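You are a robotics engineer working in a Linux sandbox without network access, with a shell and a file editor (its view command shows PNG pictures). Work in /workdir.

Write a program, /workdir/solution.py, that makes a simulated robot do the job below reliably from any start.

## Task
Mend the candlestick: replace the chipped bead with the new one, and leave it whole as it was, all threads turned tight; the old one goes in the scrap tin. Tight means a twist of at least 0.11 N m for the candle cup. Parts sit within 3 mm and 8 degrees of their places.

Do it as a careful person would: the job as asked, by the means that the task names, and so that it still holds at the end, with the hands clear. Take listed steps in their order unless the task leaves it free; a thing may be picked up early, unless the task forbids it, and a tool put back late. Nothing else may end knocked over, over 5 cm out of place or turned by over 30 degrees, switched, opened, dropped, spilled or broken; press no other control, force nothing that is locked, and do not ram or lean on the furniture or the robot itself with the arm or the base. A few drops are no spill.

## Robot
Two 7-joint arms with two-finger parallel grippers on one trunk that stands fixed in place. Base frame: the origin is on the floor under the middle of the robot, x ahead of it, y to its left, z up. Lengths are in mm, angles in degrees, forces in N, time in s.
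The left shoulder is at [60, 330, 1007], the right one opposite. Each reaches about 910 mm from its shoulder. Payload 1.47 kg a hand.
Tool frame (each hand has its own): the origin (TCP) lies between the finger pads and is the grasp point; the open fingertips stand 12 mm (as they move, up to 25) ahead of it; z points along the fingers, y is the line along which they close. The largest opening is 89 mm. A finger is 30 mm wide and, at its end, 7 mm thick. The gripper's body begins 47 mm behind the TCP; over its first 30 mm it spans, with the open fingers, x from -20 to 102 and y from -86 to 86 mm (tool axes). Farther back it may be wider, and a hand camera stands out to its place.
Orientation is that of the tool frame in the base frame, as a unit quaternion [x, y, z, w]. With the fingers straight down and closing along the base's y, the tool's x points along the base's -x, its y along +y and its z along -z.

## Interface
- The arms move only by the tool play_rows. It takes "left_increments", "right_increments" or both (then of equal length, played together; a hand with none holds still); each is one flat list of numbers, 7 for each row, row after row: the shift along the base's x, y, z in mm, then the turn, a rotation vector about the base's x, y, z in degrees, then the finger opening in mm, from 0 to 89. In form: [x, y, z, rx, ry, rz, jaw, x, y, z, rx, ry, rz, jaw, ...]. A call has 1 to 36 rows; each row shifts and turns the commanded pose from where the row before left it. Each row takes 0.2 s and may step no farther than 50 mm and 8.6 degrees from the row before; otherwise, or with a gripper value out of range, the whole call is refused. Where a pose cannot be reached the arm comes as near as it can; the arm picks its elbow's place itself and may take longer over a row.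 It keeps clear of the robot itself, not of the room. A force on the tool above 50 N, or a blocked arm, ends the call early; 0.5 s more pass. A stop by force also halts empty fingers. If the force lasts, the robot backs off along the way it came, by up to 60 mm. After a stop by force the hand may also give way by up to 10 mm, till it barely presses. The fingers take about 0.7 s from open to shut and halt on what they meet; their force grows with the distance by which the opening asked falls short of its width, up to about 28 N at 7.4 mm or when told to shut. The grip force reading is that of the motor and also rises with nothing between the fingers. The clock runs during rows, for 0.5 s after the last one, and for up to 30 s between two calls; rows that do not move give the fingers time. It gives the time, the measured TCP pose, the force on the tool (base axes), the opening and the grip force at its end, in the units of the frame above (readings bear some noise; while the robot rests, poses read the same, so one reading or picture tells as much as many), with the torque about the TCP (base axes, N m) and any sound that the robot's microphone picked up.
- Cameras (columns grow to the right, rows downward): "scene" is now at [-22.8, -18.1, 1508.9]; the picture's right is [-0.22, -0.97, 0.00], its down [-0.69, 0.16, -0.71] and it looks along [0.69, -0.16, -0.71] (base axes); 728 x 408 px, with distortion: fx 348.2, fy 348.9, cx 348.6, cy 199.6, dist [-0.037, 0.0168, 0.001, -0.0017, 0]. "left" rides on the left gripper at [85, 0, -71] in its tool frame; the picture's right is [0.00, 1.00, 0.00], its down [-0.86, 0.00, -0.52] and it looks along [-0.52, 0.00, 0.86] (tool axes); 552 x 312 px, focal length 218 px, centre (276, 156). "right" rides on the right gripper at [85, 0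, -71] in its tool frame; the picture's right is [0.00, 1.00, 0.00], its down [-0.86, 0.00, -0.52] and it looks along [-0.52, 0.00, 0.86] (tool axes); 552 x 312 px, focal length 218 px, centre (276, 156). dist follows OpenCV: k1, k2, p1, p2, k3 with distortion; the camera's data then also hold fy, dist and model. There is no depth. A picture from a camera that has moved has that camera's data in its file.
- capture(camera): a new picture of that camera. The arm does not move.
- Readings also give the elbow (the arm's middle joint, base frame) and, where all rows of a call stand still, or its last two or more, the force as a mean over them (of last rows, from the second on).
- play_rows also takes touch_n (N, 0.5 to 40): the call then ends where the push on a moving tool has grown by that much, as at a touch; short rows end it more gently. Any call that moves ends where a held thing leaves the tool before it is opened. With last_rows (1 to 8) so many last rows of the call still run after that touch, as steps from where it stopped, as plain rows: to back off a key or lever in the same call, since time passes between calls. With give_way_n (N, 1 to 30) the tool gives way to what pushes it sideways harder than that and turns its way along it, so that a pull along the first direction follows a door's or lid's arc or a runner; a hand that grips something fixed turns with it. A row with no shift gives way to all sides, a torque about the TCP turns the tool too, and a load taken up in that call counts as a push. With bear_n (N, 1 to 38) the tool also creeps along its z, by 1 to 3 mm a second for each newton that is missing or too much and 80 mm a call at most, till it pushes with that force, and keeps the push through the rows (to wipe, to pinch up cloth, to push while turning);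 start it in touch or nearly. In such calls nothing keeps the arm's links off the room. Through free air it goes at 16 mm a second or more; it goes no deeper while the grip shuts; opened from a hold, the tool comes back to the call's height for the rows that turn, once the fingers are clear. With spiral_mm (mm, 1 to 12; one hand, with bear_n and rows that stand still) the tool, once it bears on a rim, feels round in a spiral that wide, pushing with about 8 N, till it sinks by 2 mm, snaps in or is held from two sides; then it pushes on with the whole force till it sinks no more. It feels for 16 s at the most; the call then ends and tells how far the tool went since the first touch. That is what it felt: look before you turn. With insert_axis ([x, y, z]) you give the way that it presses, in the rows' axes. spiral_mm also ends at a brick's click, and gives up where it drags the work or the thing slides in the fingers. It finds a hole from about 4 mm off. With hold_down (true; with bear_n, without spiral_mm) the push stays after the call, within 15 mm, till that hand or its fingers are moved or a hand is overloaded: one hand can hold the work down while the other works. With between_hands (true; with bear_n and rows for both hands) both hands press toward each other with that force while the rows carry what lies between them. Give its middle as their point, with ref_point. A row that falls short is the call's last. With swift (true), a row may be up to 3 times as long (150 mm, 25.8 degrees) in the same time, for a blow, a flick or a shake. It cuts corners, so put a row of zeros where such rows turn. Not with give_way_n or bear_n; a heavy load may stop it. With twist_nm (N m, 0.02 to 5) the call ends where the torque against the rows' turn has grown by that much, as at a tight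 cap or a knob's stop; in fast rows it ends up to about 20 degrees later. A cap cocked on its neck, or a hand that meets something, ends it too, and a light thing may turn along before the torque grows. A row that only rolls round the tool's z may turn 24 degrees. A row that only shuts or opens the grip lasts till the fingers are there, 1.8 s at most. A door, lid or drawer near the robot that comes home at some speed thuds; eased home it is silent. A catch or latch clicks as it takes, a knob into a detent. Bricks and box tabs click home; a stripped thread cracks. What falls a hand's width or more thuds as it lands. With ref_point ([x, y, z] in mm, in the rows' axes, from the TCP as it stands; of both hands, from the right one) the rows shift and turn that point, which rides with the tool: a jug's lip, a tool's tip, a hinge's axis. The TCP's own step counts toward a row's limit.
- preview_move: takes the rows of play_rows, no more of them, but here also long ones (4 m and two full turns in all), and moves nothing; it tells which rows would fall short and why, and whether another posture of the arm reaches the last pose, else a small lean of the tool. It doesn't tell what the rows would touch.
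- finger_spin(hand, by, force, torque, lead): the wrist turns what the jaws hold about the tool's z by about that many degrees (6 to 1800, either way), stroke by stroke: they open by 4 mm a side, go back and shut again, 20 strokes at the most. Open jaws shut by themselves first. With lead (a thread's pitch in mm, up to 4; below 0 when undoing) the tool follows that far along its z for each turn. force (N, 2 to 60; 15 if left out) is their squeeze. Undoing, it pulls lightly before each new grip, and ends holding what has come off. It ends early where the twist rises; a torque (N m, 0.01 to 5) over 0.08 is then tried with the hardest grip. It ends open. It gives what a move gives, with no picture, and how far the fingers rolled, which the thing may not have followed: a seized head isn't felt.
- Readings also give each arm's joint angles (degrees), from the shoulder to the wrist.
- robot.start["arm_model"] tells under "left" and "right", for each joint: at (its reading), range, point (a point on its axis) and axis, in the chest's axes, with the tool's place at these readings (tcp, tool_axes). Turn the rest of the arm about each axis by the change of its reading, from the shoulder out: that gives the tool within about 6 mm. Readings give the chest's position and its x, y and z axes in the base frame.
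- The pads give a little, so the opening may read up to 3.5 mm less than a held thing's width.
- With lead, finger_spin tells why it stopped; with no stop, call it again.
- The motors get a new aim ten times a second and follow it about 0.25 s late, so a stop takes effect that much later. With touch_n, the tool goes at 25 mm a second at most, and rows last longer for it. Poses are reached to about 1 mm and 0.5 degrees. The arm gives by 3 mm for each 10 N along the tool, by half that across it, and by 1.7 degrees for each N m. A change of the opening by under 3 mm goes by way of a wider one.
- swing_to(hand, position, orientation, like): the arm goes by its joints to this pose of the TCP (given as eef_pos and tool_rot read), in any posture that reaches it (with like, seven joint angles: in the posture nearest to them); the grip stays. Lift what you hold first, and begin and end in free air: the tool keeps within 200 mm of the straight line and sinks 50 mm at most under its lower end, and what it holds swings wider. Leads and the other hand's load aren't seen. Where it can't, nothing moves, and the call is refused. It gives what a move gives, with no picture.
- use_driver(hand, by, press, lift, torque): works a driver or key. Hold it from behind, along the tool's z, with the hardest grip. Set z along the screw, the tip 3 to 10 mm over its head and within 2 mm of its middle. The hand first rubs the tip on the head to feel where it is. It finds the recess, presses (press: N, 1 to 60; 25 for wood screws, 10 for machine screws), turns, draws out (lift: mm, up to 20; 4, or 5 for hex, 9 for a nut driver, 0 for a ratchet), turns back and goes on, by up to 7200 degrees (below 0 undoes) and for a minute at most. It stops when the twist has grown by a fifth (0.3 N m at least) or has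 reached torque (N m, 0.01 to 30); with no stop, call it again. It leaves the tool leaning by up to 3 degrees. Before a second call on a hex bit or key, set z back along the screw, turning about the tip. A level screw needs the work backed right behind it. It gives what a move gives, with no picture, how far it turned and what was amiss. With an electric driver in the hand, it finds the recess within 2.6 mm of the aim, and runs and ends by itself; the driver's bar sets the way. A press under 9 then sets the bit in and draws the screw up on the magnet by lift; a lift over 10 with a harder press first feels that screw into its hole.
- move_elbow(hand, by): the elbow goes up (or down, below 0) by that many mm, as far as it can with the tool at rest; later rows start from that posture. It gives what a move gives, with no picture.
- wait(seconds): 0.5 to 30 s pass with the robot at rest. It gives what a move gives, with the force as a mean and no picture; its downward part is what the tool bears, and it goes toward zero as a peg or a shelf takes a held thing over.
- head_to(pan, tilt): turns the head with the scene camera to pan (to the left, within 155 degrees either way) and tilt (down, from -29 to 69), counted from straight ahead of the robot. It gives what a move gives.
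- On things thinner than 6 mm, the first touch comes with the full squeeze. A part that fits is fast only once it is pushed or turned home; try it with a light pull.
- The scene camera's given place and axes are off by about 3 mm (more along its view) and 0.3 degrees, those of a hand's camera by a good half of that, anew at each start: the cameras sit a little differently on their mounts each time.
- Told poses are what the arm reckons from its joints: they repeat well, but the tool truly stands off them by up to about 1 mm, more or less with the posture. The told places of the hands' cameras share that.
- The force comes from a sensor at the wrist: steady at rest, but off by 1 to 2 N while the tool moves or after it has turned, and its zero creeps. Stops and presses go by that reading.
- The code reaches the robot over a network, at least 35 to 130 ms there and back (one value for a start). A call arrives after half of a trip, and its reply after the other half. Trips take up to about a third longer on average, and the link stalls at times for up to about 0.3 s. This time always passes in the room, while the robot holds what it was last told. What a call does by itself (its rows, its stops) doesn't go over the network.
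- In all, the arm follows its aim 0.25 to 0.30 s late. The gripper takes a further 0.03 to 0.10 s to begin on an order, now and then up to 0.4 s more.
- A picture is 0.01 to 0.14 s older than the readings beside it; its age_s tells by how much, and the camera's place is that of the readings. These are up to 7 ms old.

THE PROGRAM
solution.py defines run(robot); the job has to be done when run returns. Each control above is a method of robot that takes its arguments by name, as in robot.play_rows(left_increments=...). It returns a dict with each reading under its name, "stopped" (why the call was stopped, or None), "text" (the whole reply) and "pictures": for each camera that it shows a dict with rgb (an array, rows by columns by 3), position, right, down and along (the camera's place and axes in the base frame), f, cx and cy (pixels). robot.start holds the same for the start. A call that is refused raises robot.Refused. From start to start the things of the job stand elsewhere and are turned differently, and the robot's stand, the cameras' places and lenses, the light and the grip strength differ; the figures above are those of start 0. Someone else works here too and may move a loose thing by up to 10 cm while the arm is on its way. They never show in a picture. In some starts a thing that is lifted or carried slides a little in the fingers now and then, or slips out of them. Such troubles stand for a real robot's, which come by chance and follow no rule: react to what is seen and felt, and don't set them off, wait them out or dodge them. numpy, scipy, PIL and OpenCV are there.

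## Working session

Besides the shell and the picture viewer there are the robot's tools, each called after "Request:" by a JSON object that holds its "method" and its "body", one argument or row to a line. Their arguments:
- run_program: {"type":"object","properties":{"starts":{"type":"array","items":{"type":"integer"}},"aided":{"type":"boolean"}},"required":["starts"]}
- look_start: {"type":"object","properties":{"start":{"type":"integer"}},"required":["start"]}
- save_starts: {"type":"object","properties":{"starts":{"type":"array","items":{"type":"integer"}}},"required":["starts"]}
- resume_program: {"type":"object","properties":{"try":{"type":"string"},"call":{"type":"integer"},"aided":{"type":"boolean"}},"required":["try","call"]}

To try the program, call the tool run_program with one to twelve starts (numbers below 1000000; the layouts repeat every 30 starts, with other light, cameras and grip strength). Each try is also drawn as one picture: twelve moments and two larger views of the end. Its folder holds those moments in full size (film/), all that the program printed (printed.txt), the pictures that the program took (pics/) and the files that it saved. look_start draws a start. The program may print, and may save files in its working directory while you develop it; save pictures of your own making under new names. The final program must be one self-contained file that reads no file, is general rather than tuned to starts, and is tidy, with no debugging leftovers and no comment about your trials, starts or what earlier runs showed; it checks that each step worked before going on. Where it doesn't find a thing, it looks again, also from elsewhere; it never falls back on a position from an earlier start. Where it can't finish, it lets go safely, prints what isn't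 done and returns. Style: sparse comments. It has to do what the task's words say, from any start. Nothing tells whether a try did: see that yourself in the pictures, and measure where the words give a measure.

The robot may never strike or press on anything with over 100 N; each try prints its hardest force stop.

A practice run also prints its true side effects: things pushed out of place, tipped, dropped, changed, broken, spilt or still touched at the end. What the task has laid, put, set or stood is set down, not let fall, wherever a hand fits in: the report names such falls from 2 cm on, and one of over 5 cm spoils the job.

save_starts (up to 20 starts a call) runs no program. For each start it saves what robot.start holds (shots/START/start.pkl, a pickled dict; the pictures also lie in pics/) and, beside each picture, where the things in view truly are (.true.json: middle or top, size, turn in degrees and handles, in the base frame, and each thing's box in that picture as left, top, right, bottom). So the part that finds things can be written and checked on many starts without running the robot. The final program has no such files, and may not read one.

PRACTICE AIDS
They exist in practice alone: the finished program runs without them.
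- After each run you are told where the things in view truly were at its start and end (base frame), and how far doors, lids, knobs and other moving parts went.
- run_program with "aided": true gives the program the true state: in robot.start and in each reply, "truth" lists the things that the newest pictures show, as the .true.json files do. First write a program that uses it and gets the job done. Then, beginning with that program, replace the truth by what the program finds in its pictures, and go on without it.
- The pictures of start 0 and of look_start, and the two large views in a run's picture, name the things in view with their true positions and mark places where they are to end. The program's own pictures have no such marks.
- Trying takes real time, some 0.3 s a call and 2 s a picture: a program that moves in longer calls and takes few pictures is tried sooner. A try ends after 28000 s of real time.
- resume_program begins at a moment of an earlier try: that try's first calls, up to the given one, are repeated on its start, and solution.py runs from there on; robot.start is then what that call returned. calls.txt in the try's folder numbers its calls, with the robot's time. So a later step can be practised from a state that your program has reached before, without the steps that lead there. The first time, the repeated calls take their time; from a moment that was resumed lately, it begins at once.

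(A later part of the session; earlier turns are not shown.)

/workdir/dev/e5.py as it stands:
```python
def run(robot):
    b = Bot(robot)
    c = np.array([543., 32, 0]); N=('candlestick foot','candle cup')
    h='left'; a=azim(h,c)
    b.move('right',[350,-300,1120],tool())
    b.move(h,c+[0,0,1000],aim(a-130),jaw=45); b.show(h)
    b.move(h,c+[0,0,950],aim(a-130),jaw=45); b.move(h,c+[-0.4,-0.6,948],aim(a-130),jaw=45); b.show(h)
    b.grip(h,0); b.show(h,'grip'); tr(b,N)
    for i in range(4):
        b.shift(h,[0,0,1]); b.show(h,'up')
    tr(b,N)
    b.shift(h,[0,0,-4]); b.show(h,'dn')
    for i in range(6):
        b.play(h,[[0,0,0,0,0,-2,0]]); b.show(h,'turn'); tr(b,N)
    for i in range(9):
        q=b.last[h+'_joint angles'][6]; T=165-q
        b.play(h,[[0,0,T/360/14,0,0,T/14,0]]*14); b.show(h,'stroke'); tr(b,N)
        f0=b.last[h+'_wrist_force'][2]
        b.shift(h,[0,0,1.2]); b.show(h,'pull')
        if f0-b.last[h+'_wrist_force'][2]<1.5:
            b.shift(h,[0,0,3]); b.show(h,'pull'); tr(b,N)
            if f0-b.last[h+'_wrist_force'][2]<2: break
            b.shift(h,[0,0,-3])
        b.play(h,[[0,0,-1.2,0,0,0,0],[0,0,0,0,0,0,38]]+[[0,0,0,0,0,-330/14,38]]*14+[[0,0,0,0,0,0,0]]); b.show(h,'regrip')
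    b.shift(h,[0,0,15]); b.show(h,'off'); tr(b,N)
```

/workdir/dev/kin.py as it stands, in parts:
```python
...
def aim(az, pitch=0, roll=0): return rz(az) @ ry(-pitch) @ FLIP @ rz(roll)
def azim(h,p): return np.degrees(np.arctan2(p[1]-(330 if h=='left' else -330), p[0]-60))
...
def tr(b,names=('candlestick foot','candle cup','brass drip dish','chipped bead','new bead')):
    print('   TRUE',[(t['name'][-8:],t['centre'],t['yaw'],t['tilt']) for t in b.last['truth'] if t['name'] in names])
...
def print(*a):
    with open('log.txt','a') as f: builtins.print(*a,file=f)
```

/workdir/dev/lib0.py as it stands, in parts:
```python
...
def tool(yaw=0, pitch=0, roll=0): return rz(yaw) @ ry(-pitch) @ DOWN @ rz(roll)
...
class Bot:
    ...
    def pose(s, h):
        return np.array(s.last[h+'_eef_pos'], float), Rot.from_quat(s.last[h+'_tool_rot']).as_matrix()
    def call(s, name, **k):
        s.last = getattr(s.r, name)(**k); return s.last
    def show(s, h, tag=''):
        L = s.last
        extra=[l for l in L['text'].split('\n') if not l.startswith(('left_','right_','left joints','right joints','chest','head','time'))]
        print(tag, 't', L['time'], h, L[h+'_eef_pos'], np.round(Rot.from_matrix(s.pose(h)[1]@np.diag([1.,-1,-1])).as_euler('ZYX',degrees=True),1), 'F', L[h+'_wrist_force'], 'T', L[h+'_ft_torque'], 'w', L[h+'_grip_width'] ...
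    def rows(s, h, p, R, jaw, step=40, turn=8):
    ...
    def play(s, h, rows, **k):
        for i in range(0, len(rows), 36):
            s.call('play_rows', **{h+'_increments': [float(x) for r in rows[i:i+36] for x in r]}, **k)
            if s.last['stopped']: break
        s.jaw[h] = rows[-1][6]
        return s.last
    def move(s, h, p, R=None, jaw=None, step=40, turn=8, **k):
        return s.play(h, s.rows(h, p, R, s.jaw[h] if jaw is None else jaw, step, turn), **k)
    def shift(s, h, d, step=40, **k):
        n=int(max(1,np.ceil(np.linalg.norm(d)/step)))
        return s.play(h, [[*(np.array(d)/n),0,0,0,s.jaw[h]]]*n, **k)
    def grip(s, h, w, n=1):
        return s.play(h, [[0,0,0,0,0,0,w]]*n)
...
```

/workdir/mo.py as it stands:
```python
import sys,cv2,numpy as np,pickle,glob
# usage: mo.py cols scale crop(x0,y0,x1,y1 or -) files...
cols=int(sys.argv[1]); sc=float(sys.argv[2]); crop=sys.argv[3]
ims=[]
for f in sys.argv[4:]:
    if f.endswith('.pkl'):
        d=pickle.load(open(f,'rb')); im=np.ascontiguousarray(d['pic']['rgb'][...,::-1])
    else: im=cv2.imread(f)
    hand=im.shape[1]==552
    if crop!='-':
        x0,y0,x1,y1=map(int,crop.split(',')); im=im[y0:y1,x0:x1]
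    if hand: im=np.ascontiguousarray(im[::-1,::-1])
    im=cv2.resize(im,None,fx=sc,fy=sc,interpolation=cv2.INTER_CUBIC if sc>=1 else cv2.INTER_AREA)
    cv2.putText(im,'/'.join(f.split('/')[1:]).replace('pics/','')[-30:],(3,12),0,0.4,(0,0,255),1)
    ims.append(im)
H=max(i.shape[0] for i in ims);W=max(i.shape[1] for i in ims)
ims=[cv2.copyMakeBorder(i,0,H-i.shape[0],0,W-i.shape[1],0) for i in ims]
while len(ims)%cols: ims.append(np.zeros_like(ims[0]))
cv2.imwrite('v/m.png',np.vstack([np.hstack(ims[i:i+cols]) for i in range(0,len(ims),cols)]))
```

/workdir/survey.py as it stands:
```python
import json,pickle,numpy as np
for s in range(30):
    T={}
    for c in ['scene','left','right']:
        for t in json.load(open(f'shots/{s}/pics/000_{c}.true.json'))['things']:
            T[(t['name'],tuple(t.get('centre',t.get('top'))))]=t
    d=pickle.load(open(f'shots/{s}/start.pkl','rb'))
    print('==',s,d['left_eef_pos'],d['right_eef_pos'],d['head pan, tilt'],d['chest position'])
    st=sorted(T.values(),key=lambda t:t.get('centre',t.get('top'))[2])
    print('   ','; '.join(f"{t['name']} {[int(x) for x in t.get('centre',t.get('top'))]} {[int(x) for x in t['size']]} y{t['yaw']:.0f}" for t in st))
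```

```bash
cd /workdir; R=$(ls -d runs/*|tail -1); cat $R/log.txt | sed 's/\.0,/,/g; s/ left//; s/ndle cup/cup/; s/ick foot/foot/'; tail -2 $R/calls.txt
```

```text
 t 4.7 [543.8, 32.7, 1000.0] [-1.617e+02 -1.000e-01 -0.000e+00] F [0.8, -0.2, 1.1] T [0.04, 0.1, 0.0] w 45.1 g 0.0 q [  54   20  -28   88   10   74 -136] []
 t 6.7 [542.7, 31.9, 947.8] [-1.614e+02  3.000e-01  1.000e-01] F [0.3, 0.2, 0.2] T [-0.01, 0.06, 0.0] w 45.1 g 0.1 q [  56   22  -29   95   11   66 -137] []
grip t 7.7 [542.6, 31.6, 948.0] [-1.612e+02  5.000e-01  1.000e-01] F [-0.5, 2, 0.5] T [0.05, 0.07, 0.0] w 26.7 g 27.7 q [  57   22  -29   95   11   66 -137] []
   TRUE [('foot', [543, 32, 839.0], -70, 0), ('cup', [543, 32, 929.0], -70, 0)]
up t 9.4 [542.6, 31.6, 948.0] [-161.4    0.3    0.2] F [1.4, -0.3, -2.0] T [0.04, 0.03, 0.02] w 26.7 g 27.7 q [  56   22  -29   95   11   66 -137] []
up t 10.2 [542.6, 31.6, 948.0] [-161.4    0.3    0.2] F [1.7, -0.6, -4.8] T [0.04, 0.05, -0.01] w 26.7 g 28.0 q [  56   22  -29   95   11   66 -137] []
up t 11.1 [542.5, 31.7, 948.0] [-161.4    0.3    0.2] F [1.1, -0.5, -7.8] T [0.01, 0.02, -0.01] w 26.7 g 28.2 q [  56   22  -29   95   11   66 -137] []
up t 11.9 [542.6, 31.3, 948.1] [-1.612e+02  4.000e-01 -1.000e-01] F [0.7, 0.5, -9.9] T [0.08, -0.01, 0.01] w 26.7 g 27.6 q [  57   22  -29   95   11   66 -137] []
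   TRUE [('foot', [543, 31, 839.0], -69, 0), ('cup', [542, 31, 929.0], -69, 0)]
dn t 12.8 [542.7, 31.4, 948.1] [-1.612e+02  1.000e-01  0.000e+00] F [-1.5, 0.9, -3.5] T [0.06, 0.1, 0.01] w 26.7 g 27.6 q [  56   22  -29   95   11   66 -137] []
turn t 13.6 [543.2, 32.2, 948.3] [-163.4    0.3    0.2] F [0.4, 1.7, -1.7] T [0, 0.06, 0.01] w 26.7 g 28.1 q [  56   22  -29   95   11   66 -139] []
   TRUE [('foot', [543, 32, 839.0], -71, 0), ('cup', [543, 32, 929.0], -72, 0)]
turn t 14.4 [543.7, 31.9, 948.0] [-165.5    0.3    0.2] F [1.1, 2.3, -0.9] T [0.01, 0.03, 0.02] w 26.7 g 27.8 q [  56   22  -28   95   11   66 -141] []
   TRUE [('foot', [544, 32, 839.0], -72, 0), ('cup', [544, 32, 929.0], -74, 0)]
turn t 15.3 [543.6, 31.1, 948.2] [-167.5    0.4    0.2] F [3, 0.7, -1.5] T [0.04, 0.02, 0.02] w 26.7 g 27.9 q [  55   22  -28   95   11   66 -143] []
   TRUE [('foot', [544, 31, 839.0], -73, 0), ('cup', [544, 31, 929.0], -76, 0)]
turn t 16.1 [543.6, 29.8, 948.4] [-169.6    0.4    0.2] F [3.4, -0.3, 0.2] T [0, -0.1, 0.01] w 26.7 g 28.2 q [  55   22  -28   95   11   66 -144] []
   TRUE [('foot', [544, 30, 839.0], -75, 0), ('cup', [544, 30, 929.0], -78, 0)]
turn t 17.0 [542.7, 28.9, 948.2] [-171.7    0.3    0.3] F [1.8, -2.1, 0.3] T [0.04, -0.19, 0.0] w 26.7 g 27.9 q [  55   21  -27   95   10   66 -147] []
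   TRUE [('foot', [543, 29, 840.0], -77, 0), ('cup', [543, 29, 929.0], -80, 0)]
turn t 17.8 [542.4, 28.5, 948.1] [-1.733e+02  3.000e-01  1.000e-01] F [2.2, -2.2, 0.2] T [-0.13, 0.02, 0.04] w 26.7 g 27.5 q [  55   22  -27   95   10   66 -148] []
   TRUE [('foot', [542, 28, 839.0], -78, 0), ('cup', [542, 28, 929.0], -81, 0)]
stroke t 21.3 [542.4, 30.6, 948.8] [1.395e+02 4.000e-01 1.000e-01] F [1.4, -0.7, -2.0] T [0.04, 0.17, 0.01] w 26.7 g 28.0 q [ 87  47 -79  92  47  80 143] []
   TRUE [('foot', [542, 31, 839.0], -73, 0), ('cup', [542, 31, 930.0], -128, 0)]
pull t 22.1 [542.4, 31, 948.9] [139.5   0.4   0.2] F [1.2, -1.8, -3.4] T [-0.09, 0.14, 0.01] w 26.7 g 27.8 q [ 87  46 -79  92  47  80 143] []
pull t 22.9 [542.5, 31.2, 950.0] [ 1.395e+02  1.000e-01 -1.000e-01] F [1.2, -0.3, -8.7] T [0.01, 0.12, -0.01] w 26.7 g 27.9 q [ 87  47 -79  92  46  80 143] []
   TRUE [('foot', [542, 32, 840.0], -73, 0), ('cup', [542, 32, 931.0], -129, 0)]
regrip t 28.6 [542.8, 32.2, 950.8] [ 1.697e+02  3.000e-01 -1.000e-01] F [-1, 2.6, 0.5] T [0.02, 0.07, -0.01] w 26.7 g 27.4 q [  52   21  -24   95    9   66 -164] []
stroke t 32.1 [542.7, 31.8, 951.6] [139.5   0.3   0. ] F [1.4, 3.1, -1.7] T [0.07, 0.1, -0.02] w 26.7 g 27.7 q [ 87  46 -79  92  46  80 143] []
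   TRUE [('foot', [543, 32, 839.0], -73, 0), ('cup', [543, 32, 931.0], -159, 0)]
pull t 32.9 [542.7, 31.7, 951.6] [139.5   0.3   0. ] F [1.8, 2.9, -2.9] T [0.07, 0.05, -0.01] w 26.7 g 27.4 q [ 87  46 -79  92  46  80 143] []
pull t 33.8 [542.2, 31.5, 951.7] [ 1.393e+02  2.000e-01 -1.000e-01] F [2.4, 1.6, -8.3] T [0.07, 0.04, 0.01] w 26.7 g 27.5 q [ 87  46 -79  92  46  80 143] []
   TRUE [('foot', [543, 32, 840.0], -73, 0), ('cup', [542, 32, 931.0], -159, 0)]
regrip t 39.6 [543.4, 32.2, 952.0] [169.2   0.3  -0.3] F [1.9, 1.4, -0.1] T [0.08, -0.04, 0.0] w 26.7 g 27.5 q [  53   21  -25   94    9   66 -165] []
stroke t 43.1 [543.4, 31.7, 952.7] [1.394e+02 3.000e-01 1.000e-01] F [2, 1.7, -2.2] T [-0.02, 0.11, 0.01] w 26.7 g 28.5 q [ 87  46 -78  92  46  80 143] []
   TRUE [('foot', [543, 32, 839.0], -73, 0), ('cup', [543, 32, 931.0], 170, 0)]
pull t 43.9 [543, 31.5, 952.8] [139.1   0.4  -0. ] F [3.1, 1, -4.3] T [-0.06, 0.11, -0.01] w 26.7 g 27.9 q [ 87  46 -78  92  46  80 143] []
regrip t 49.2 [542.9, 32.1, 953.1] [169.2   0.4  -0.2] F [-1.2, 2.2, 0.4] T [0.09, -0.06, -0.01] w 26.7 g 27.9 q [  51   20  -22   95    8   66 -164] []
stroke t 52.6 [542.7, 31.2, 953.9] [139.    0.3  -0.2] F [1.3, 3.2, -0.2] T [0.05, 0.1, -0.02] w 26.7 g 28.0 q [ 87  46 -79  92  46  80 143] []
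   TRUE [('foot', [543, 32, 839.0], -73, 0), ('cup', [543, 32, 933.0], 140, 0)]
pull t 53.5 [542.6, 31.3, 953.9] [138.9   0.3  -0.2] F [2.1, 2.2, -2.6] T [0.04, 0.08, 0.01] w 26.7 g 27.6 q [ 87  46 -79  92  46  80 143] []
regrip t 58.3 [543.4, 31.9, 954.5] [168.4   0.4  -0.3] F [1.8, 1.3, 0.1] T [0.08, -0.05, -0.02] w 26.7 g 27.8 q [  52   21  -24   94    9   67 -166] []
stroke t 61.8 [543.3, 31.5, 955.5] [139.3   0.4  -0. ] F [2.3, 1.1, -2.1] T [-0.01, 0.13, 0.0] w 26.7 g 27.6 q [ 87  46 -78  91  45  80 143] []
   TRUE [('foot', [543, 32, 839.0], -73, 0), ('cup', [543, 32, 933.0], 111, 0)]
pull t 62.6 [543.3, 31.5, 955.5] [139.1   0.4  -0. ] F [1.9, 0.6, -4.2] T [-0.01, 0.1, 0.01] w 26.7 g 28.0 q [ 87  46 -78  91  45  80 143] []
regrip t 67.5 [542.5, 32, 955.9] [169.2   0.2  -0.2] F [-0.8, 1.6, 0.0] T [0.07, -0.06, -0.02] w 26.7 g 27.6 q [  52   21  -24   94    9   67 -165] []
stroke t 70.9 [542.4, 31.6, 956.7] [139.5   0.2  -0.2] F [1.2, 3.1, -0.8] T [0.03, 0.13, -0.02] w 26.7 g 27.6 q [ 87  46 -78  91  45  81 144] []
   TRUE [('foot', [543, 32, 839.0], -73, 0), ('cup', [543, 32, 934.0], 81, 0)]
pull t 71.8 [542.2, 31.2, 956.8] [139.5   0.   -0.3] F [1.5, 2.8, -2.4] T [0.07, 0.07, 0.0] w 26.7 g 28.0 q [ 87  46 -78  91  45  81 144] []
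regrip t 76.6 [542.5, 31.8, 957.7] [168.9   0.3  -0.3] F [-1.2, 1.7, 0.1] T [0.04, 0.04, 0.0] w 26.7 g 27.2 q [  51   20  -22   94    8   67 -164] []
stroke t 80.8 [542.3, 31.5, 958.5] [ 1.385e+02  3.000e-01 -1.000e-01] F [1.2, 0.8, 0.8] T [0.02, 0.13, -0.01] w 26.7 g 27.2 q [ 87  44 -77  92  44  80 143] []
   TRUE [('foot', [543, 32, 839.0], -73, 0), ('cup', [543, 32, 935.0], 50, 0)]
pull t 81.7 [542.2, 31.7, 959.2] [ 1.385e+02  3.000e-01 -1.000e-01] F [1.1, 0.4, 0.8] T [0.02, 0.12, 0.0] w 26.7 g 28.0 q [ 87  44 -77  91  44  80 143] []
pull t 82.5 [543.5, 31.9, 962.6] [138.5   0.4  -0.2] F [0.7, 0.2, 0.1] T [0, 0.13, -0.01] w 26.7 g 28.3 q [ 86  44 -77  91  44  80 143] []
   TRUE [('foot', [543, 32, 839.0], -73, 0), ('cup', [544, 32, 939.0], 50, 0)]
off t 83.4 [542.9, 31.1, 977.5] [138.5   0.4  -0.2] F [0.8, -0.1, 0.3] T [0.04, 0.12, -0.01] w 26.7 g 27.1 q [ 86  44 -79  89  44  83 144] []
   TRUE [('foot', [543, 32, 839.0], -73, 0), ('cup', [543, 31, 954.0], 50, 0)]
41 82.5 s play_rows
42 83.4 s play_rows
```

```bash
cd /workdir
sed -i '1a np.set_printoptions(precision=1,suppress=True,linewidth=200)' dev/lib0.py
cat > dev/e6.py <<'E'
def run(robot):
    b = Bot(robot); h='left'; b.jaw[h]=0
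    c = np.array([542.8, 31.7, 0]); N=('candlestick foot','candle cup')
    p,R=b.pose(h)
    for off in ([3,0],[2,0],[1,0],[-1,0],[-2,0],[0,0]):
        b.move(h,c+[*off,963],None); b.move(h,c+[*off,962],None); b.show(h,f'at {off}')
        b.shift(h,[0,0,-7],step=0.7,touch_n=2.5); b.show(h,'  touch'); 
        if off!=[0,0]: b.shift(h,[0,0,963-b.pose(h)[0][2]])
    tr(b,N)
    for i in range(9):
        q=b.last[h+'_joint angles'][6]; T=-165-q
        b.play(h,[[0,0,T/360/14,0,0,T/14,0]]*14,bear_n=5,twist_nm=0.08); b.show(h,'stroke'); tr(b,N)
        if b.last['stopped']: break
        if i==0:
            b.shift(h,[0,0,3],step=1,touch_n=4); b.show(h,'pull'); tr(b,N)
        b.play(h,[[0,0,0,0,0,0,38]]+[[0,0,0,0,0,330/14,38]]*14+[[0,0,0,0,0,0,0]]); b.show(h,'regrip')
    for i in range(8):
        b.play(h,[[0,0,0,0,0,0,0]]*3+[[0,0,0,0,0,-1.5,0]]*4+[[0,0,0,0,0,0,0]],bear_n=20,hold_down=True); b.show(h,'tight'); tr(b,N)
E
cat dev/lib0.py dev/kin.py dev/e6.py > solution.py
```

```text
(no output)
```

Request:
{"method": "resume_program", "body": {
  "try": "runs/008_start7",
  "call": 42,
  "aided": true
}}

```text
start 7: the program ran to its end; ended at 184 s after 45 calls; force stops 0; side effects: stick dish is still touched; stick cup is still touched; picture: runs/009_start7/film.png
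truly, at the start (base frame, mm): candlestick foot middle [543.0, 32.0, 839.0], turned -70.0 degrees; large blue bead middle [543.0, 32.0, 801.0], turned -70.0 degrees; large yellow bead middle [543.0, 32.0, 823.0], turned -70.0 degrees; large red bead middle [543.0, 32.0, 843.0], turned -70.0 degrees; large yellow bead middle [543.0, 32.0, 863.0], turned -70.0 degrees; new bead middle [536.0, 162.0, 775.0], turned -104.0 degrees; brass drip dish middle [543.0, 32.0, 907.0], turned -70.0 degrees; candle cup middle [543.0, 32.0, 929.0], turned -70.0 degrees; chipped bead middle [543.0, 32.0, 885.0], turned -70.0 degrees; stick scrap top [520.0, -124.0, 764.0], turned -69.0 degrees; scrap tin middle [520.0, -124.0, 774.0], turned -69.0 degrees; spare bead tray middle [473.0, 274.0, 766.0], turned -71.0 degrees
truly, at the end (base frame, mm): candlestick foot middle [545.0, 33.0, 839.0], turned -75.0 degrees; large blue bead middle [545.0, 33.0, 801.0], turned -75.0 degrees; large yellow bead middle [545.0, 33.0, 823.0], turned -75.0 degrees; large red bead middle [545.0, 33.0, 843.0], turned -75.0 degrees; large yellow bead middle [545.0, 33.0, 863.0], turned -76.0 degrees; new bead middle [536.0, 162.0, 775.0], turned -104.0 degrees; brass drip dish middle [545.0, 33.0, 907.0], turned -76.0 degrees; candle cup middle [545.0, 33.0, 929.0], turned -32.0 degrees; chipped bead middle [545.0, 33.0, 885.0], turned -76.0 degrees; stick scrap top [520.0, -124.0, 764.0], turned -69.0 degrees; scrap tin middle [520.0, -124.0, 774.0], turned -69.0 degrees; polished cabochon stone middle [675.0, -170.0, 765.0], turned -90.0 degrees; spare bead tray middle [473.0, 274.0, 766.0], turned -71.0 degrees; polished cabochon stone middle [700.0, -210.0, 765.0], turned -90.0 degrees;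 small flowered vase middle [699.0, 303.0, 789.0], turned -150.0 degrees; green and gold bead strand middle [853.0, 53.0, 764.0]
```

```bash
cd /workdir; cat > lg.sh <<'E'
R=$(ls -d runs/*|tail -1); cat $R/log.txt | sed 's/\.0,/,/g; s/ left / /; s/ndle cup/cup/; s/ick foot/foot/; s/ q \[[^]]*\]//; s/the force on the tool changed.*/TOUCH/'; tail -1 $R/calls.txt
E
sh lg.sh
```

```text
at [3, 0] t 85.1 [545.7, 31.1, 962.5] [138.5   0.3  -0.1] F [1, 0.2, 0.3] T [0.01, 0.13, -0.01] w 26.7 g 27.5 []
  touch t 86.6 [545.7, 31.1, 960.9] [138.5   0.3  -0.1] F [0.2, 0.1, 0.3] T [-0.02, 0.01, -0.01] w 26.7 g 27.3 ['stopped in row 5 (left hand): TOUCH
at [2, 0] t 89.2 [544.4, 32, 962.2] [138.5   0.3  -0.1] F [0, -0.1, -0.5] T [0.01, 0.01, 0.01] w 26.7 g 28.0 []
  touch t 90.7 [544.5, 32, 961.0] [138.5   0.3  -0.1] F [0.2, 0.1, 0.2] T [-0.01, 0.02, 0.01] w 26.7 g 28.2 ['stopped in row 5 (left hand): TOUCH
at [1, 0] t 93.2 [543.3, 32, 962.4] [138.5   0.4  -0.2] F [-0.3, -0.1, -0.9] T [0.02, -0.03, -0.02] w 26.7 g 27.4 []
  touch t 94.9 [543, 31.9, 959.9] [138.5   0.3  -0.1] F [-0.4, 0, -0.6] T [0.03, 0.04, 0.0] w 26.7 g 27.9 ['stopped in row 5 (left hand): TOUCH
at [-1, 0] t 97.4 [541.9, 31.9, 961.6] [138.5   0.3  -0.1] F [0.2, 0, -0.4] T [-0.01, 0.03, 0.01] w 26.7 g 27.8 []
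  touch t 99.3 [542.4, 32, 958.3] [138.5   0.4  -0.2] F [2.9, -0.4, -0.3] T [-0.04, -0.06, 0.0] w 26.7 g 27.8 ['stopped in row 6 (left hand): TOUCH
at [-2, 0] t 101.8 [540.4, 31.5, 962.1] [138.5   0.4  -0.2] F [0, 0.1, -0.6] T [-0.01, 0, -0.01] w 26.7 g 28.2 []
  touch t 103.3 [540.3, 31.5, 961.3] [138.5   0.3  -0.1] F [0.4, 0.1, 0.4] T [-0.02, -0.01, 0.0] w 26.7 g 27.7 ['stopped in row 4 (left hand): TOUCH
at [0, 0] t 105.9 [543.5, 32.9, 962.1] [138.5   0.3  -0.1] F [-0.3, -0.1, -0.7] T [0.01, -0.05, 0.0] w 26.7 g 28.0 []
  touch t 107.7 [543.1, 32.2, 960.2] [138.5   0.3  -0.1] F [-0.2, -0.1, 0.4] T [-0.01, 0.01, 0.0] w 26.7 g 28.1 ['stopped in row 6 (left hand): TOUCH
   TRUE [('foot', [543, 32, 839.0], -73, 0), ('cup', [543, 32, 937.0], 50, 0)]
stroke t 111.5 [542.7, 31.9, 957.6] [-170.     0.2    0. ] F [-2.9, 1.3, 4.2] T [0.01, 0.01, 0.01] w 26.7 g 27.4 []
   TRUE [('foot', [543, 32, 839.0], -73, 0), ('cup', [543, 32, 934.0], 102, 0)]
pull t 112.7 [542.7, 31.9, 957.6] [-169.8    0.2    0. ] F [0.3, 0.1, 0.3] T [-0.02, 0.03, -0.02] w 26.7 g 28.0 []
   TRUE [('foot', [543, 32, 839.0], -73, 0), ('cup', [543, 32, 934.0], 102, 0)]
regrip t 117.5 [542.5, 31.9, 957.9] [160.3   0.3  -0.1] F [0, -1.6, 0.2] T [-0.04, 0.03, 0.03] w 26.7 g 27.4 []
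stroke t 121.5 [542.6, 31.9, 957.1] [-175.     0.3   -0.1] F [-1.8, -0.1, 2.5] T [0.03, 0.08, 0.02] w 26.7 g 28.0 []
   TRUE [('foot', [543, 32, 839.0], -73, 0), ('cup', [543, 32, 933.0], 127, 0)]
regrip t 126.2 [543.4, 31.6, 954.6] [155.3   0.2   0.1] F [1, -2.3, 0.1] T [-0.06, 0.03, 0.02] w 26.7 g 27.6 []
stroke t 130.2 [543.5, 32.1, 953.6] [179.3   0.3   0.1] F [-1.4, -0.6, 3.8] T [0.01, 0.01, 0.02] w 26.7 g 27.9 []
   TRUE [('foot', [543, 32, 839.0], -73, 0), ('cup', [543, 32, 932.0], 151, 0)]
regrip t 135.5 [542.8, 32.1, 950.9] [149.4   0.3   0.2] F [-0.3, -1.3, 0.1] T [-0.05, 0.08, 0.01] w 26.7 g 28.2 []
stroke t 139.5 [542.8, 32, 950.2] [174.3   0.3   0.1] F [-2.1, -0.2, 4.1] T [0.05, 0.06, 0.01] w 26.7 g 27.3 []
   TRUE [('foot', [543, 32, 839.0], -73, 0), ('cup', [543, 32, 931.0], 176, 0)]
regrip t 144.5 [543.3, 31.8, 948.0] [144.4   0.3   0.1] F [0.2, -0.3, 0.7] T [-0.01, 0.11, 0.0] w 26.7 g 27.6 []
stroke t 148.5 [543.3, 32, 946.9] [171.6   0.4   0.1] F [-2.1, -0.1, 4.1] T [0.07, 0.05, 0.02] w 26.7 g 28.0 []
   TRUE [('foot', [543, 32, 839.0], -73, 0), ('cup', [543, 32, 930.0], -157, 0)]
regrip t 153.6 [542.9, 32.1, 944.3] [142.    0.1   0.1] F [0.3, -0.6, 0.3] T [-0.02, 0.11, 0.01] w 26.7 g 27.6 []
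stroke t 157.6 [543.2, 32.2, 943.4] [169.6   0.2  -0. ] F [-2.8, 0.4, 3.8] T [0.04, 0.06, 0.02] w 26.7 g 27.7 []
   TRUE [('foot', [543, 32, 839.0], -73, 0), ('cup', [543, 32, 929.0], -130, 0)]
regrip t 162.9 [542.4, 32.4, 940.7] [139.9   0.6   0. ] F [-0.9, -0.3, 1.3] T [-0.01, 0.09, 0.01] w 26.7 g 28.2 []
stroke t 166.0 [542.9, 32, 940.2] [-76.4   0.4  -0. ] F [1.6, 0.6, 2.1] T [-0.07, 0.23, -0.02] w 26.7 g 28.1 ['stopped in row 11 (left hand): the torque grew by the amount asked; the commanded pose is ']
   TRUE [('foot', [543, 32, 839.0], -73, 0), ('cup', [543, 32, 929.0], 14, 0)]
tight t 168.3 [543.4, 31.7, 939.9] [-82.2   0.2   0.2] F [-5.6, 5.5, 19.2] T [-0.02, 0.41, 0.05] w 26.7 g 27.7 []
   TRUE [('foot', [543, 32, 839.0], -73, 0), ('cup', [544, 32, 929.0], 8, 0)]
tight t 170.6 [543.5, 31.9, 939.6] [-87.7   0.1   0.2] F [-5, 5.4, 20.5] T [-0.05, 0.4, 0.07] w 26.7 g 27.5 []
   TRUE [('foot', [544, 32, 839.0], -73, 0), ('cup', [544, 32, 929.0], 3, 0)]
tight t 172.8 [543.6, 32, 939.5] [-94.    0.1   0.2] F [-4.9, 5.2, 19.9] T [-0.04, 0.39, 0.09] w 26.7 g 28.1 []
   TRUE [('foot', [544, 33, 839.0], -74, 0), ('cup', [544, 32, 929.0], -3, 0)]
tight t 175.1 [543.7, 31.9, 939.4] [-99.7   0.2   0.1] F [-5.2, 5.2, 19.9] T [-0.08, 0.37, 0.1] w 26.7 g 28.7 []
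   TRUE [('foot', [544, 33, 839.0], -74, 0), ('cup', [544, 32, 929.0], -9, 0)]
tight t 177.3 [543.9, 31.9, 939.3] [-105.8    0.2    0.3] F [-5.3, 5.5, 19.8] T [-0.06, 0.34, 0.11] w 26.7 g 28.1 []
   TRUE [('foot', [544, 33, 839.0], -74, 0), ('cup', [544, 33, 929.0], -15, 0)]
tight t 179.5 [543.9, 32, 939.2] [-111.8    0.3    0.5] F [-5.2, 4.9, 20.0] T [-0.01, 0.44, 0.13] w 26.7 g 27.7 []
   TRUE [('foot', [544, 33, 839.0], -74, 0), ('cup', [544, 33, 929.0], -20, 0)]
tight t 181.8 [544.1, 32, 939.1] [-117.7    0.3    0.3] F [-5.2, 5.6, 19.8] T [-0.06, 0.32, 0.13] w 26.7 g 28.2 []
   TRUE [('foot', [545, 33, 839.0], -75, 0), ('cup', [545, 33, 929.0], -26, 0)]
tight t 184.0 [544.1, 32.2, 939.1] [-123.8    0.3    0.4] F [-5.7, 4.3, 19.4] T [0.13, 0.28, 0.17] w 26.7 g 28.3 []
   TRUE [('foot', [545, 33, 839.0], -75, 0), ('cup', [545, 33, 929.0], -32, 0)]
87 184.0 s play_rows
```

```bash
cd /workdir; cat > dev/e7.py <<'E'
def run(robot):
    b = Bot(robot)
    c = np.array([t for t in robot.start['truth'] if t['name']=='candle cup'][0]['centre'])*[1,1,0]; N=('candlestick foot','candle cup')
    h='left' if c[1]>0 else 'right'; a=azim(h,c); s=1 if h=='left' else -1
    o='right' if h=='left' else 'left'
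    b.move(o,[350,-300*s,1120],tool())
    R=aim(a-130*s)
    b.move(h,c+[0,0,985],R,jaw=45); b.move(h,c+[0,0,950],R,jaw=45); R=aim(a+70); b.play(h,[[0,0,0,0,0,(130*s+70)/10,45]]*10);b.move(h,c+[0,0,949],R,jaw=45); b.show(h)
    b.grip(h,0); b.show(h,'grip'); tr(b,N)
    def rep(tag):
        T=[b.call('wait',seconds=0.5)[h+'_ft_torque'][2] for _ in range(1)]
        t={t['name']:t for t in b.last['truth']}
        print(tag,T,b.last[h+'_wrist_force'],b.last[h+'_eef_pos'],[(t[n]['centre'],t[n]['yaw']) for n in N if n in t])
    b.play(h,[[0,0,0,0,0,0,0]]*4+[[0,0,0,0,0,10,0]]*9,bear_n=10); b.show(h,'loose'); rep('l')
    for i in range(12):
        b.play(h,[[0,0,0,0,0,-5,0]]*4,bear_n=20,hold_down=True); L=b.last; rep(f"{L[h+'_ft_torque']} {L['stopped']} {[l for l in L['text'].split(chr(10)) if 'sound' in l or 'hear' in l or 'crack' in l]}")
    b.show(h)
E
cat dev/lib0.py dev/kin.py dev/e7.py > solution.py
```

```text
(no output)
```

Request:
{"method": "run_program", "body": {
  "starts": [7,22],
  "aided": true
}}

```text
start 7: the program ran to its end; ended at 47 s after 32 calls; force stops 0; side effects: stick dish is still touched; stick cup is still touched; picture: runs/010_start7/film.png
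truly, at the start (base frame, mm): candlestick foot middle [543.0, 32.0, 839.0], turned -70.0 degrees; large blue bead middle [543.0, 32.0, 801.0], turned -70.0 degrees; large yellow bead middle [543.0, 32.0, 823.0], turned -70.0 degrees; large red bead middle [543.0, 32.0, 843.0], turned -70.0 degrees; large yellow bead middle [543.0, 32.0, 863.0], turned -70.0 degrees; new bead middle [536.0, 162.0, 775.0], turned -104.0 degrees; brass drip dish middle [543.0, 32.0, 907.0], turned -70.0 degrees; candle cup middle [543.0, 32.0, 929.0], turned -70.0 degrees; chipped bead middle [543.0, 32.0, 885.0], turned -70.0 degrees; stick scrap top [520.0, -124.0, 764.0], turned -69.0 degrees; scrap tin middle [520.0, -124.0, 774.0], turned -69.0 degrees; spare bead tray middle [473.0, 274.0, 766.0], turned -71.0 degrees
truly, at the end (base frame, mm): candlestick foot middle [544.0, 31.0, 839.0], turned -70.0 degrees; large blue bead middle [544.0, 31.0, 801.0], turned -70.0 degrees; large yellow bead middle [544.0, 31.0, 823.0], turned -70.0 degrees; large red bead middle [544.0, 31.0, 843.0], turned -71.0 degrees; large yellow bead middle [544.0, 31.0, 863.0], turned -71.0 degrees; new bead middle [536.0, 162.0, 775.0], turned -104.0 degrees; brass drip dish middle [543.0, 31.0, 907.0], turned -71.0 degrees; candle cup middle [544.0, 31.0, 928.0], turned 174.0 degrees; chipped bead middle [543.0, 31.0, 885.0], turned -71.0 degrees; stick scrap top [520.0, -124.0, 764.0], turned -69.0 degrees; scrap tin middle [520.0, -124.0, 774.0], turned -69.0 degrees; polished cabochon stone middle [675.0, -170.0, 765.0], turned -90.0 degrees; spare bead tray middle [473.0, 274.0, 766.0], turned -71.0 degrees; polished cabochon stone middle [700.0, -210.0, 765.0], turned -90.0 degrees;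 small flowered vase middle [699.0, 303.0, 789.0], turned -150.0 degrees; green and gold bead strand middle [853.0, 53.0, 764.0]

start 22: the program ran to its end; ended at 45 s after 32 calls; force stops 0; side effects: stick dish is still touched; stick cup is still touched; picture: runs/010_start22/film.png
truly, at the start (base frame, mm): candlestick foot middle [544.0, -47.0, 839.0], turned -83.0 degrees; large blue bead middle [544.0, -47.0, 801.0], turned -83.0 degrees; large yellow bead middle [544.0, -47.0, 823.0], turned -83.0 degrees; large red bead middle [544.0, -47.0, 843.0], turned -83.0 degrees; large yellow bead middle [544.0, -47.0, 863.0], turned -83.0 degrees; new bead middle [641.0, 77.0, 775.0], turned 157.0 degrees; brass drip dish middle [544.0, -47.0, 907.0], turned -83.0 degrees; candle cup middle [544.0, -47.0, 929.0], turned -83.0 degrees; chipped bead middle [544.0, -47.0, 885.0], turned -83.0 degrees; stick scrap top [539.0, -230.0, 764.0], turned -101.0 degrees; scrap tin middle [539.0, -230.0, 774.0], turned -101.0 degrees; spare bead tray middle [529.0, 197.0, 766.0], turned -93.0 degrees
truly, at the end (base frame, mm): candlestick foot middle [545.0, -46.0, 839.0], turned -84.0 degrees; large blue bead middle [545.0, -46.0, 801.0], turned -85.0 degrees; large yellow bead middle [545.0, -46.0, 823.0], turned -85.0 degrees; large red bead middle [545.0, -46.0, 843.0], turned -85.0 degrees; large yellow bead middle [545.0, -46.0, 863.0], turned -86.0 degrees; new bead middle [641.0, 77.0, 775.0], turned 157.0 degrees; brass drip dish middle [545.0, -46.0, 907.0], turned -86.0 degrees; candle cup middle [545.0, -46.0, 928.0], turned 125.0 degrees; chipped bead middle [545.0, -46.0, 884.0], turned -86.0 degrees; stick scrap top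 [539.0, -230.0, 764.0], turned -101.0 degrees; scrap tin middle [539.0, -230.0, 774.0], turned -101.0 degrees; spare bead tray middle [529.0, 197.0, 766.0], turned -93.0 degrees; polished cabochon stone middle [725.0, -270.0, 765.0], turned -90.0 degrees; small flowered vase middle [749.0, 203.0, 789.0], turned -150.0 degrees; polished cabochon stone middle [750.0, -310.0, 765.0], turned -90.0 degrees; glue tube cap middle [728.0, 241.0, 770.0], turned -49.0 degrees
```

```bash
cd /workdir; for R in $(ls -d runs/*|tail -2); do ls -l --time-style=full-iso $R/log.txt; cat $R/log.txt | sed 's/\.0,/,/g'; done
```

```text
-rw-r--r-- 1 agent agent 2536 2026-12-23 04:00:54.001275451 +0000 runs/010_start22/log.txt
 t 8.7 right [544.2, -47.4, 949.1] [100.2   0.1  -0.1] F [0.3, 1.5, -0.2] T [-0.23, 0.04, 0.01] w 44.4 g 0.0 q [ 163  -30 -120   95  -28   70  -52] []
grip t 9.7 right [544.3, -46.6, 949.2] [100.3   0.    0. ] F [1.4, 4, 0.0] T [-0.25, 0.06, -0.01] w 26.7 g 27.9 q [ 163  -30 -120   95  -28   70  -52] []
   TRUE [('ick foot', [544, -47, 839.0], -83, 0), ('ndle cup', [544, -47, 929.0], -83, 0)]
loose t 13.0 right [543.4, -47.5, 949.3] [-169.4    0.3    0. ] F [-4.7, -3, 9.7] T [-0.09, 0.1, -0.02] w 26.7 g 28.0 q [ 154  -44 -102   94  -45   79 -132] []
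l [0.01] [-4.7, -2.9, 9.8] [543.4, -47.5, 949.3] [([544, -47, 839.0], -83.0), ([544, -47, 929.0], 6.0)]
[-0.18, 0.13, 0.02] None [] [0.02] [-2.4, -4.3, 17.4] [545, -47.4, 943.0] [([544, -47, 839.0], -83.0), ([544, -47, 929.0], -23.0)]
[-0.31, 0.04, 0.02] None [] [0.02] [-4.1, -4.2, 19.8] [544.9, -47.5, 942.9] [([544, -47, 839.0], -83.0), ([544, -47, 929.0], -43.0)]
[-0.21, 0.28, 0.0] None [] [0.02] [-3.6, -4.6, 18.8] [544.9, -47.5, 942.8] [([545, -47, 839.0], -83.0), ([545, -47, 929.0], -63.0)]
[-0.29, 0.41, 0.04] None [] [0.02] [-4.3, -4.2, 20.5] [544.8, -47.5, 942.7] [([545, -47, 839.0], -83.0), ([545, -47, 929.0], -83.0)]
[-0.38, 0.15, 0.09] None [] [0.04] [-5.1, -4.2, 20.4] [544.8, -47.4, 942.5] [([545, -47, 839.0], -84.0), ([545, -47, 929.0], -103.0)]
[-0.28, 0.19, 0.17] None [] [0.08] [-5, -3.5, 18.6] [544.4, -47.4, 942.4] [([545, -47, 839.0], -84.0), ([545, -47, 929.0], -123.0)]
[-0.39, 0.18, 0.31] None [] [0.13] [-6.1, -3.9, 19.0] [544.4, -47, 942.0] [([545, -46, 839.0], -84.0), ([545, -46, 929.0], -142.0)]
[-0.21, 0.13, 0.08] None [] [0.08] [-4.8, -2.3, 19.4] [545.3, -46.2, 938.7] [([545, -46, 839.0], -84.0), ([545, -46, 929.0], -155.0)]
[-0.25, -0.06, 0.16] None [] [0.11] [-2.8, -2.1, 18.8] [545.5, -46.4, 938.5] [([545, -46, 839.0], -84.0), ([545, -46, 929.0], -175.0)]
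[-0.46, 0.03, 0.14] None [] [0.12] [-4.2, -2.4, 20.1] [545.6, -46.9, 938.5] [([545, -46, 839.0], -84.0), ([545, -46, 929.0], 166.0)]
[-0.47, -0.1, 0.2] None [] [0.15] [-5, -3.3, 19.2] [545.5, -47, 938.4] [([545, -46, 839.0], -84.0), ([545, -46, 928.0], 146.0)]
[-0.47, -0.01, 0.21] None [] [0.16] [-3.8, -3.5, 18.9] [545.3, -47.2, 938.3] [([545, -46, 839.0], -84.0), ([545, -46, 928.0], 125.0)]
 t 45.0 right [545.3, -47.2, 938.3] [-49.4  -0.5   0.1] F [-3.8, -3.5, 18.9] T [-0.44, 0.04, 0.16] w 26.4 g 28.0 q [ 172  -26 -133   97  -21   66   93] []
-rw-r--r-- 1 agent agent 2428 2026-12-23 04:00:49.853440827 +0000 runs/010_start7/log.txt
 t 10.9 left [543.1, 31.8, 949.2] [38.6  0.3  0.1] F [2.6, 0.4, 2.0] T [0.02, 0.37, -0.02] w 45.1 g 0.1 q [ 79  33 -61  93  31  72  51] []
grip t 12.2 left [542.9, 32, 949.2] [38.6  0.3  0.1] F [1.5, 1.4, 2.4] T [-0.01, 0.35, -0.02] w 26.5 g 28.0 q [ 79  33 -61  93  31  72  51] []
   TRUE [('ick foot', [543, 32, 839.0], -70, 0), ('ndle cup', [543, 32, 929.0], -70, 0)]
loose t 15.4 left [542, 32.1, 949.2] [128.2   0.2   0.2] F [-3.8, 2, 10.1] T [0.07, 0.3, -0.03] w 26.5 g 27.8 q [ 85  42 -74  92  42  77 134] []
l [-0.02] [-3.7, 2.2, 9.4] [542, 32.1, 949.2] [([543, 31, 839.0], -70.0), ([543, 31, 929.0], 20.0)]
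[0.06, 0.49, -0.01] None [] [-0.03] [-7.3, 3.5, 20.2] [542.9, 31.7, 949.3] [([543, 31, 839.0], -70.0), ([543, 31, 929.0], 1.0)]
[0, 0.55, 0.0] None [] [-0.01] [-6.8, 3.2, 20.3] [543, 31.7, 949.1] [([543, 31, 839.0], -70.0), ([543, 31, 929.0], -19.0)]
[0.02, 0.59, 0.0] None [] [-0.03] [-5.8, 3.7, 20.2] [543.2, 31.6, 949.0] [([543, 31, 839.0], -70.0), ([543, 31, 929.0], -39.0)]
[0.07, 0.58, 0.0] None [] [-0.02] [-4.6, 3.5, 18.1] [543.3, 31.5, 948.9] [([543, 31, 839.0], -70.0), ([543, 31, 929.0], -59.0)]
[0.02, 0.49, 0.06] None [] [-0.01] [-3.7, 3.9, 19.7] [543.2, 31.6, 948.6] [([543, 31, 839.0], -70.0), ([543, 31, 929.0], -78.0)]
[0.01, 0.57, 0.08] None [] [0.02] [-3.3, 2.4, 19.1] [543.8, 31.6, 948.2] [([543, 31, 839.0], -70.0), ([543, 31, 929.0], -96.0)]
[0, 0.58, 0.18] None [] [0.07] [-3.5, 3.4, 20.1] [543.9, 31.3, 948.1] [([543, 31, 839.0], -70.0), ([543, 31, 929.0], -116.0)]
[0.06, 0.51, 0.24] None [] [0.11] [-2.9, 2.5, 19.3] [544.1, 30.6, 947.3] [([543, 31, 839.0], -70.0), ([543, 31, 929.0], -133.0)]
[-0.09, 0.37, 0.18] None [] [0.08] [-0.3, 0.9, 19.0] [544.3, 30.1, 944.7] [([543, 31, 839.0], -70.0), ([543, 31, 929.0], -144.0)]
[0.04, 0.42, 0.07] None [] [0.04] [-2.5, 0.4, 18.7] [544, 29.1, 940.1] [([543, 31, 839.0], -70.0), ([543, 31, 929.0], -146.0)]
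[-0.15, 0.62, 0.09] None [] [0.05] [-3.5, 1.1, 19.8] [543.1, 28.9, 939.9] [([543, 31, 839.0], -70.0), ([543, 31, 929.0], -166.0)]
[0.1, 0.59, 0.11] None [] [0.08] [-6, 1.5, 20.2] [542.6, 28.9, 940.0] [([544, 31, 839.0], -70.0), ([544, 31, 928.0], 174.0)]
 t 47.1 left [542.6, 28.9, 940.0] [-111.4   -0.6    0.3] F [-6, 1.5, 20.2] T [0.08, 0.61, 0.08] w 25.9 g 27.6 q [ 52  22 -25  96  10  65 -86] []
```

```bash
cd /workdir
cat > dev/vis0.py <<'E'
TABLE = 760.0
class View:
    def __init__(self, pic):
        self.rgb = np.asarray(pic['rgb'])
        self.pos = np.array(pic['position'], float)
        self.axes = np.array([pic['right'], pic['down'], pic['along']], float)
        self.f = np.array([pic['f'], pic.get('fy', pic['f'])], float)
        self.c = np.array([pic['cx'], pic['cy']], float)
        self.dist = np.array(pic.get('dist', np.zeros(5)), float)
    def project(self, pts):
        q = (np.asarray(pts, float) - self.pos) @ self.axes.T
        z = np.maximum(q[..., 2], 1.0)
        x, y = np.clip(q[..., 0] / z, -3, 3), np.clip(q[..., 1] / z, -3, 3)
        k1, k2, p1, p2, k3 = self.dist
        r2 = x * x + y * y
        k = 1 + r2 * (k1 + r2 * (k2 + r2 * k3))
        u = x * k + 2 * p1 * x * y + p2 * (r2 + 2 * x * x)
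        v = y * k + p1 * (r2 + 2 * y * y) + 2 * p2 * x * y
        return np.stack([u, v], -1) * self.f + self.c
E
cat > t.py <<'E'
exec(open('dev/lib0.py').read()); exec(open('dev/vis0.py').read())
X,Y=np.meshgrid(np.arange(950,350,-2.5),np.arange(500,-400,-2.5),indexing='ij')
G=np.stack([X,Y,X*0+760],-1)
rows=[]
for s in [2,6,21,23,26]:
    d=pickle.load(open(f'shots/{s}/start.pkl','rb')); r=[]
    for c in ('scene','left','right'):
        v=View(d['pictures'][c]); uv=v.project(G).astype(np.float32)
        r.append(cv2.remap(v.rgb[...,::-1],uv[...,0],uv[...,1],cv2.INTER_LINEAR))
    rows.append(np.hstack(r))
cv2.imwrite('v/m.png',np.vstack(rows))
E
python3 t.py
```

```text
(no output)
```

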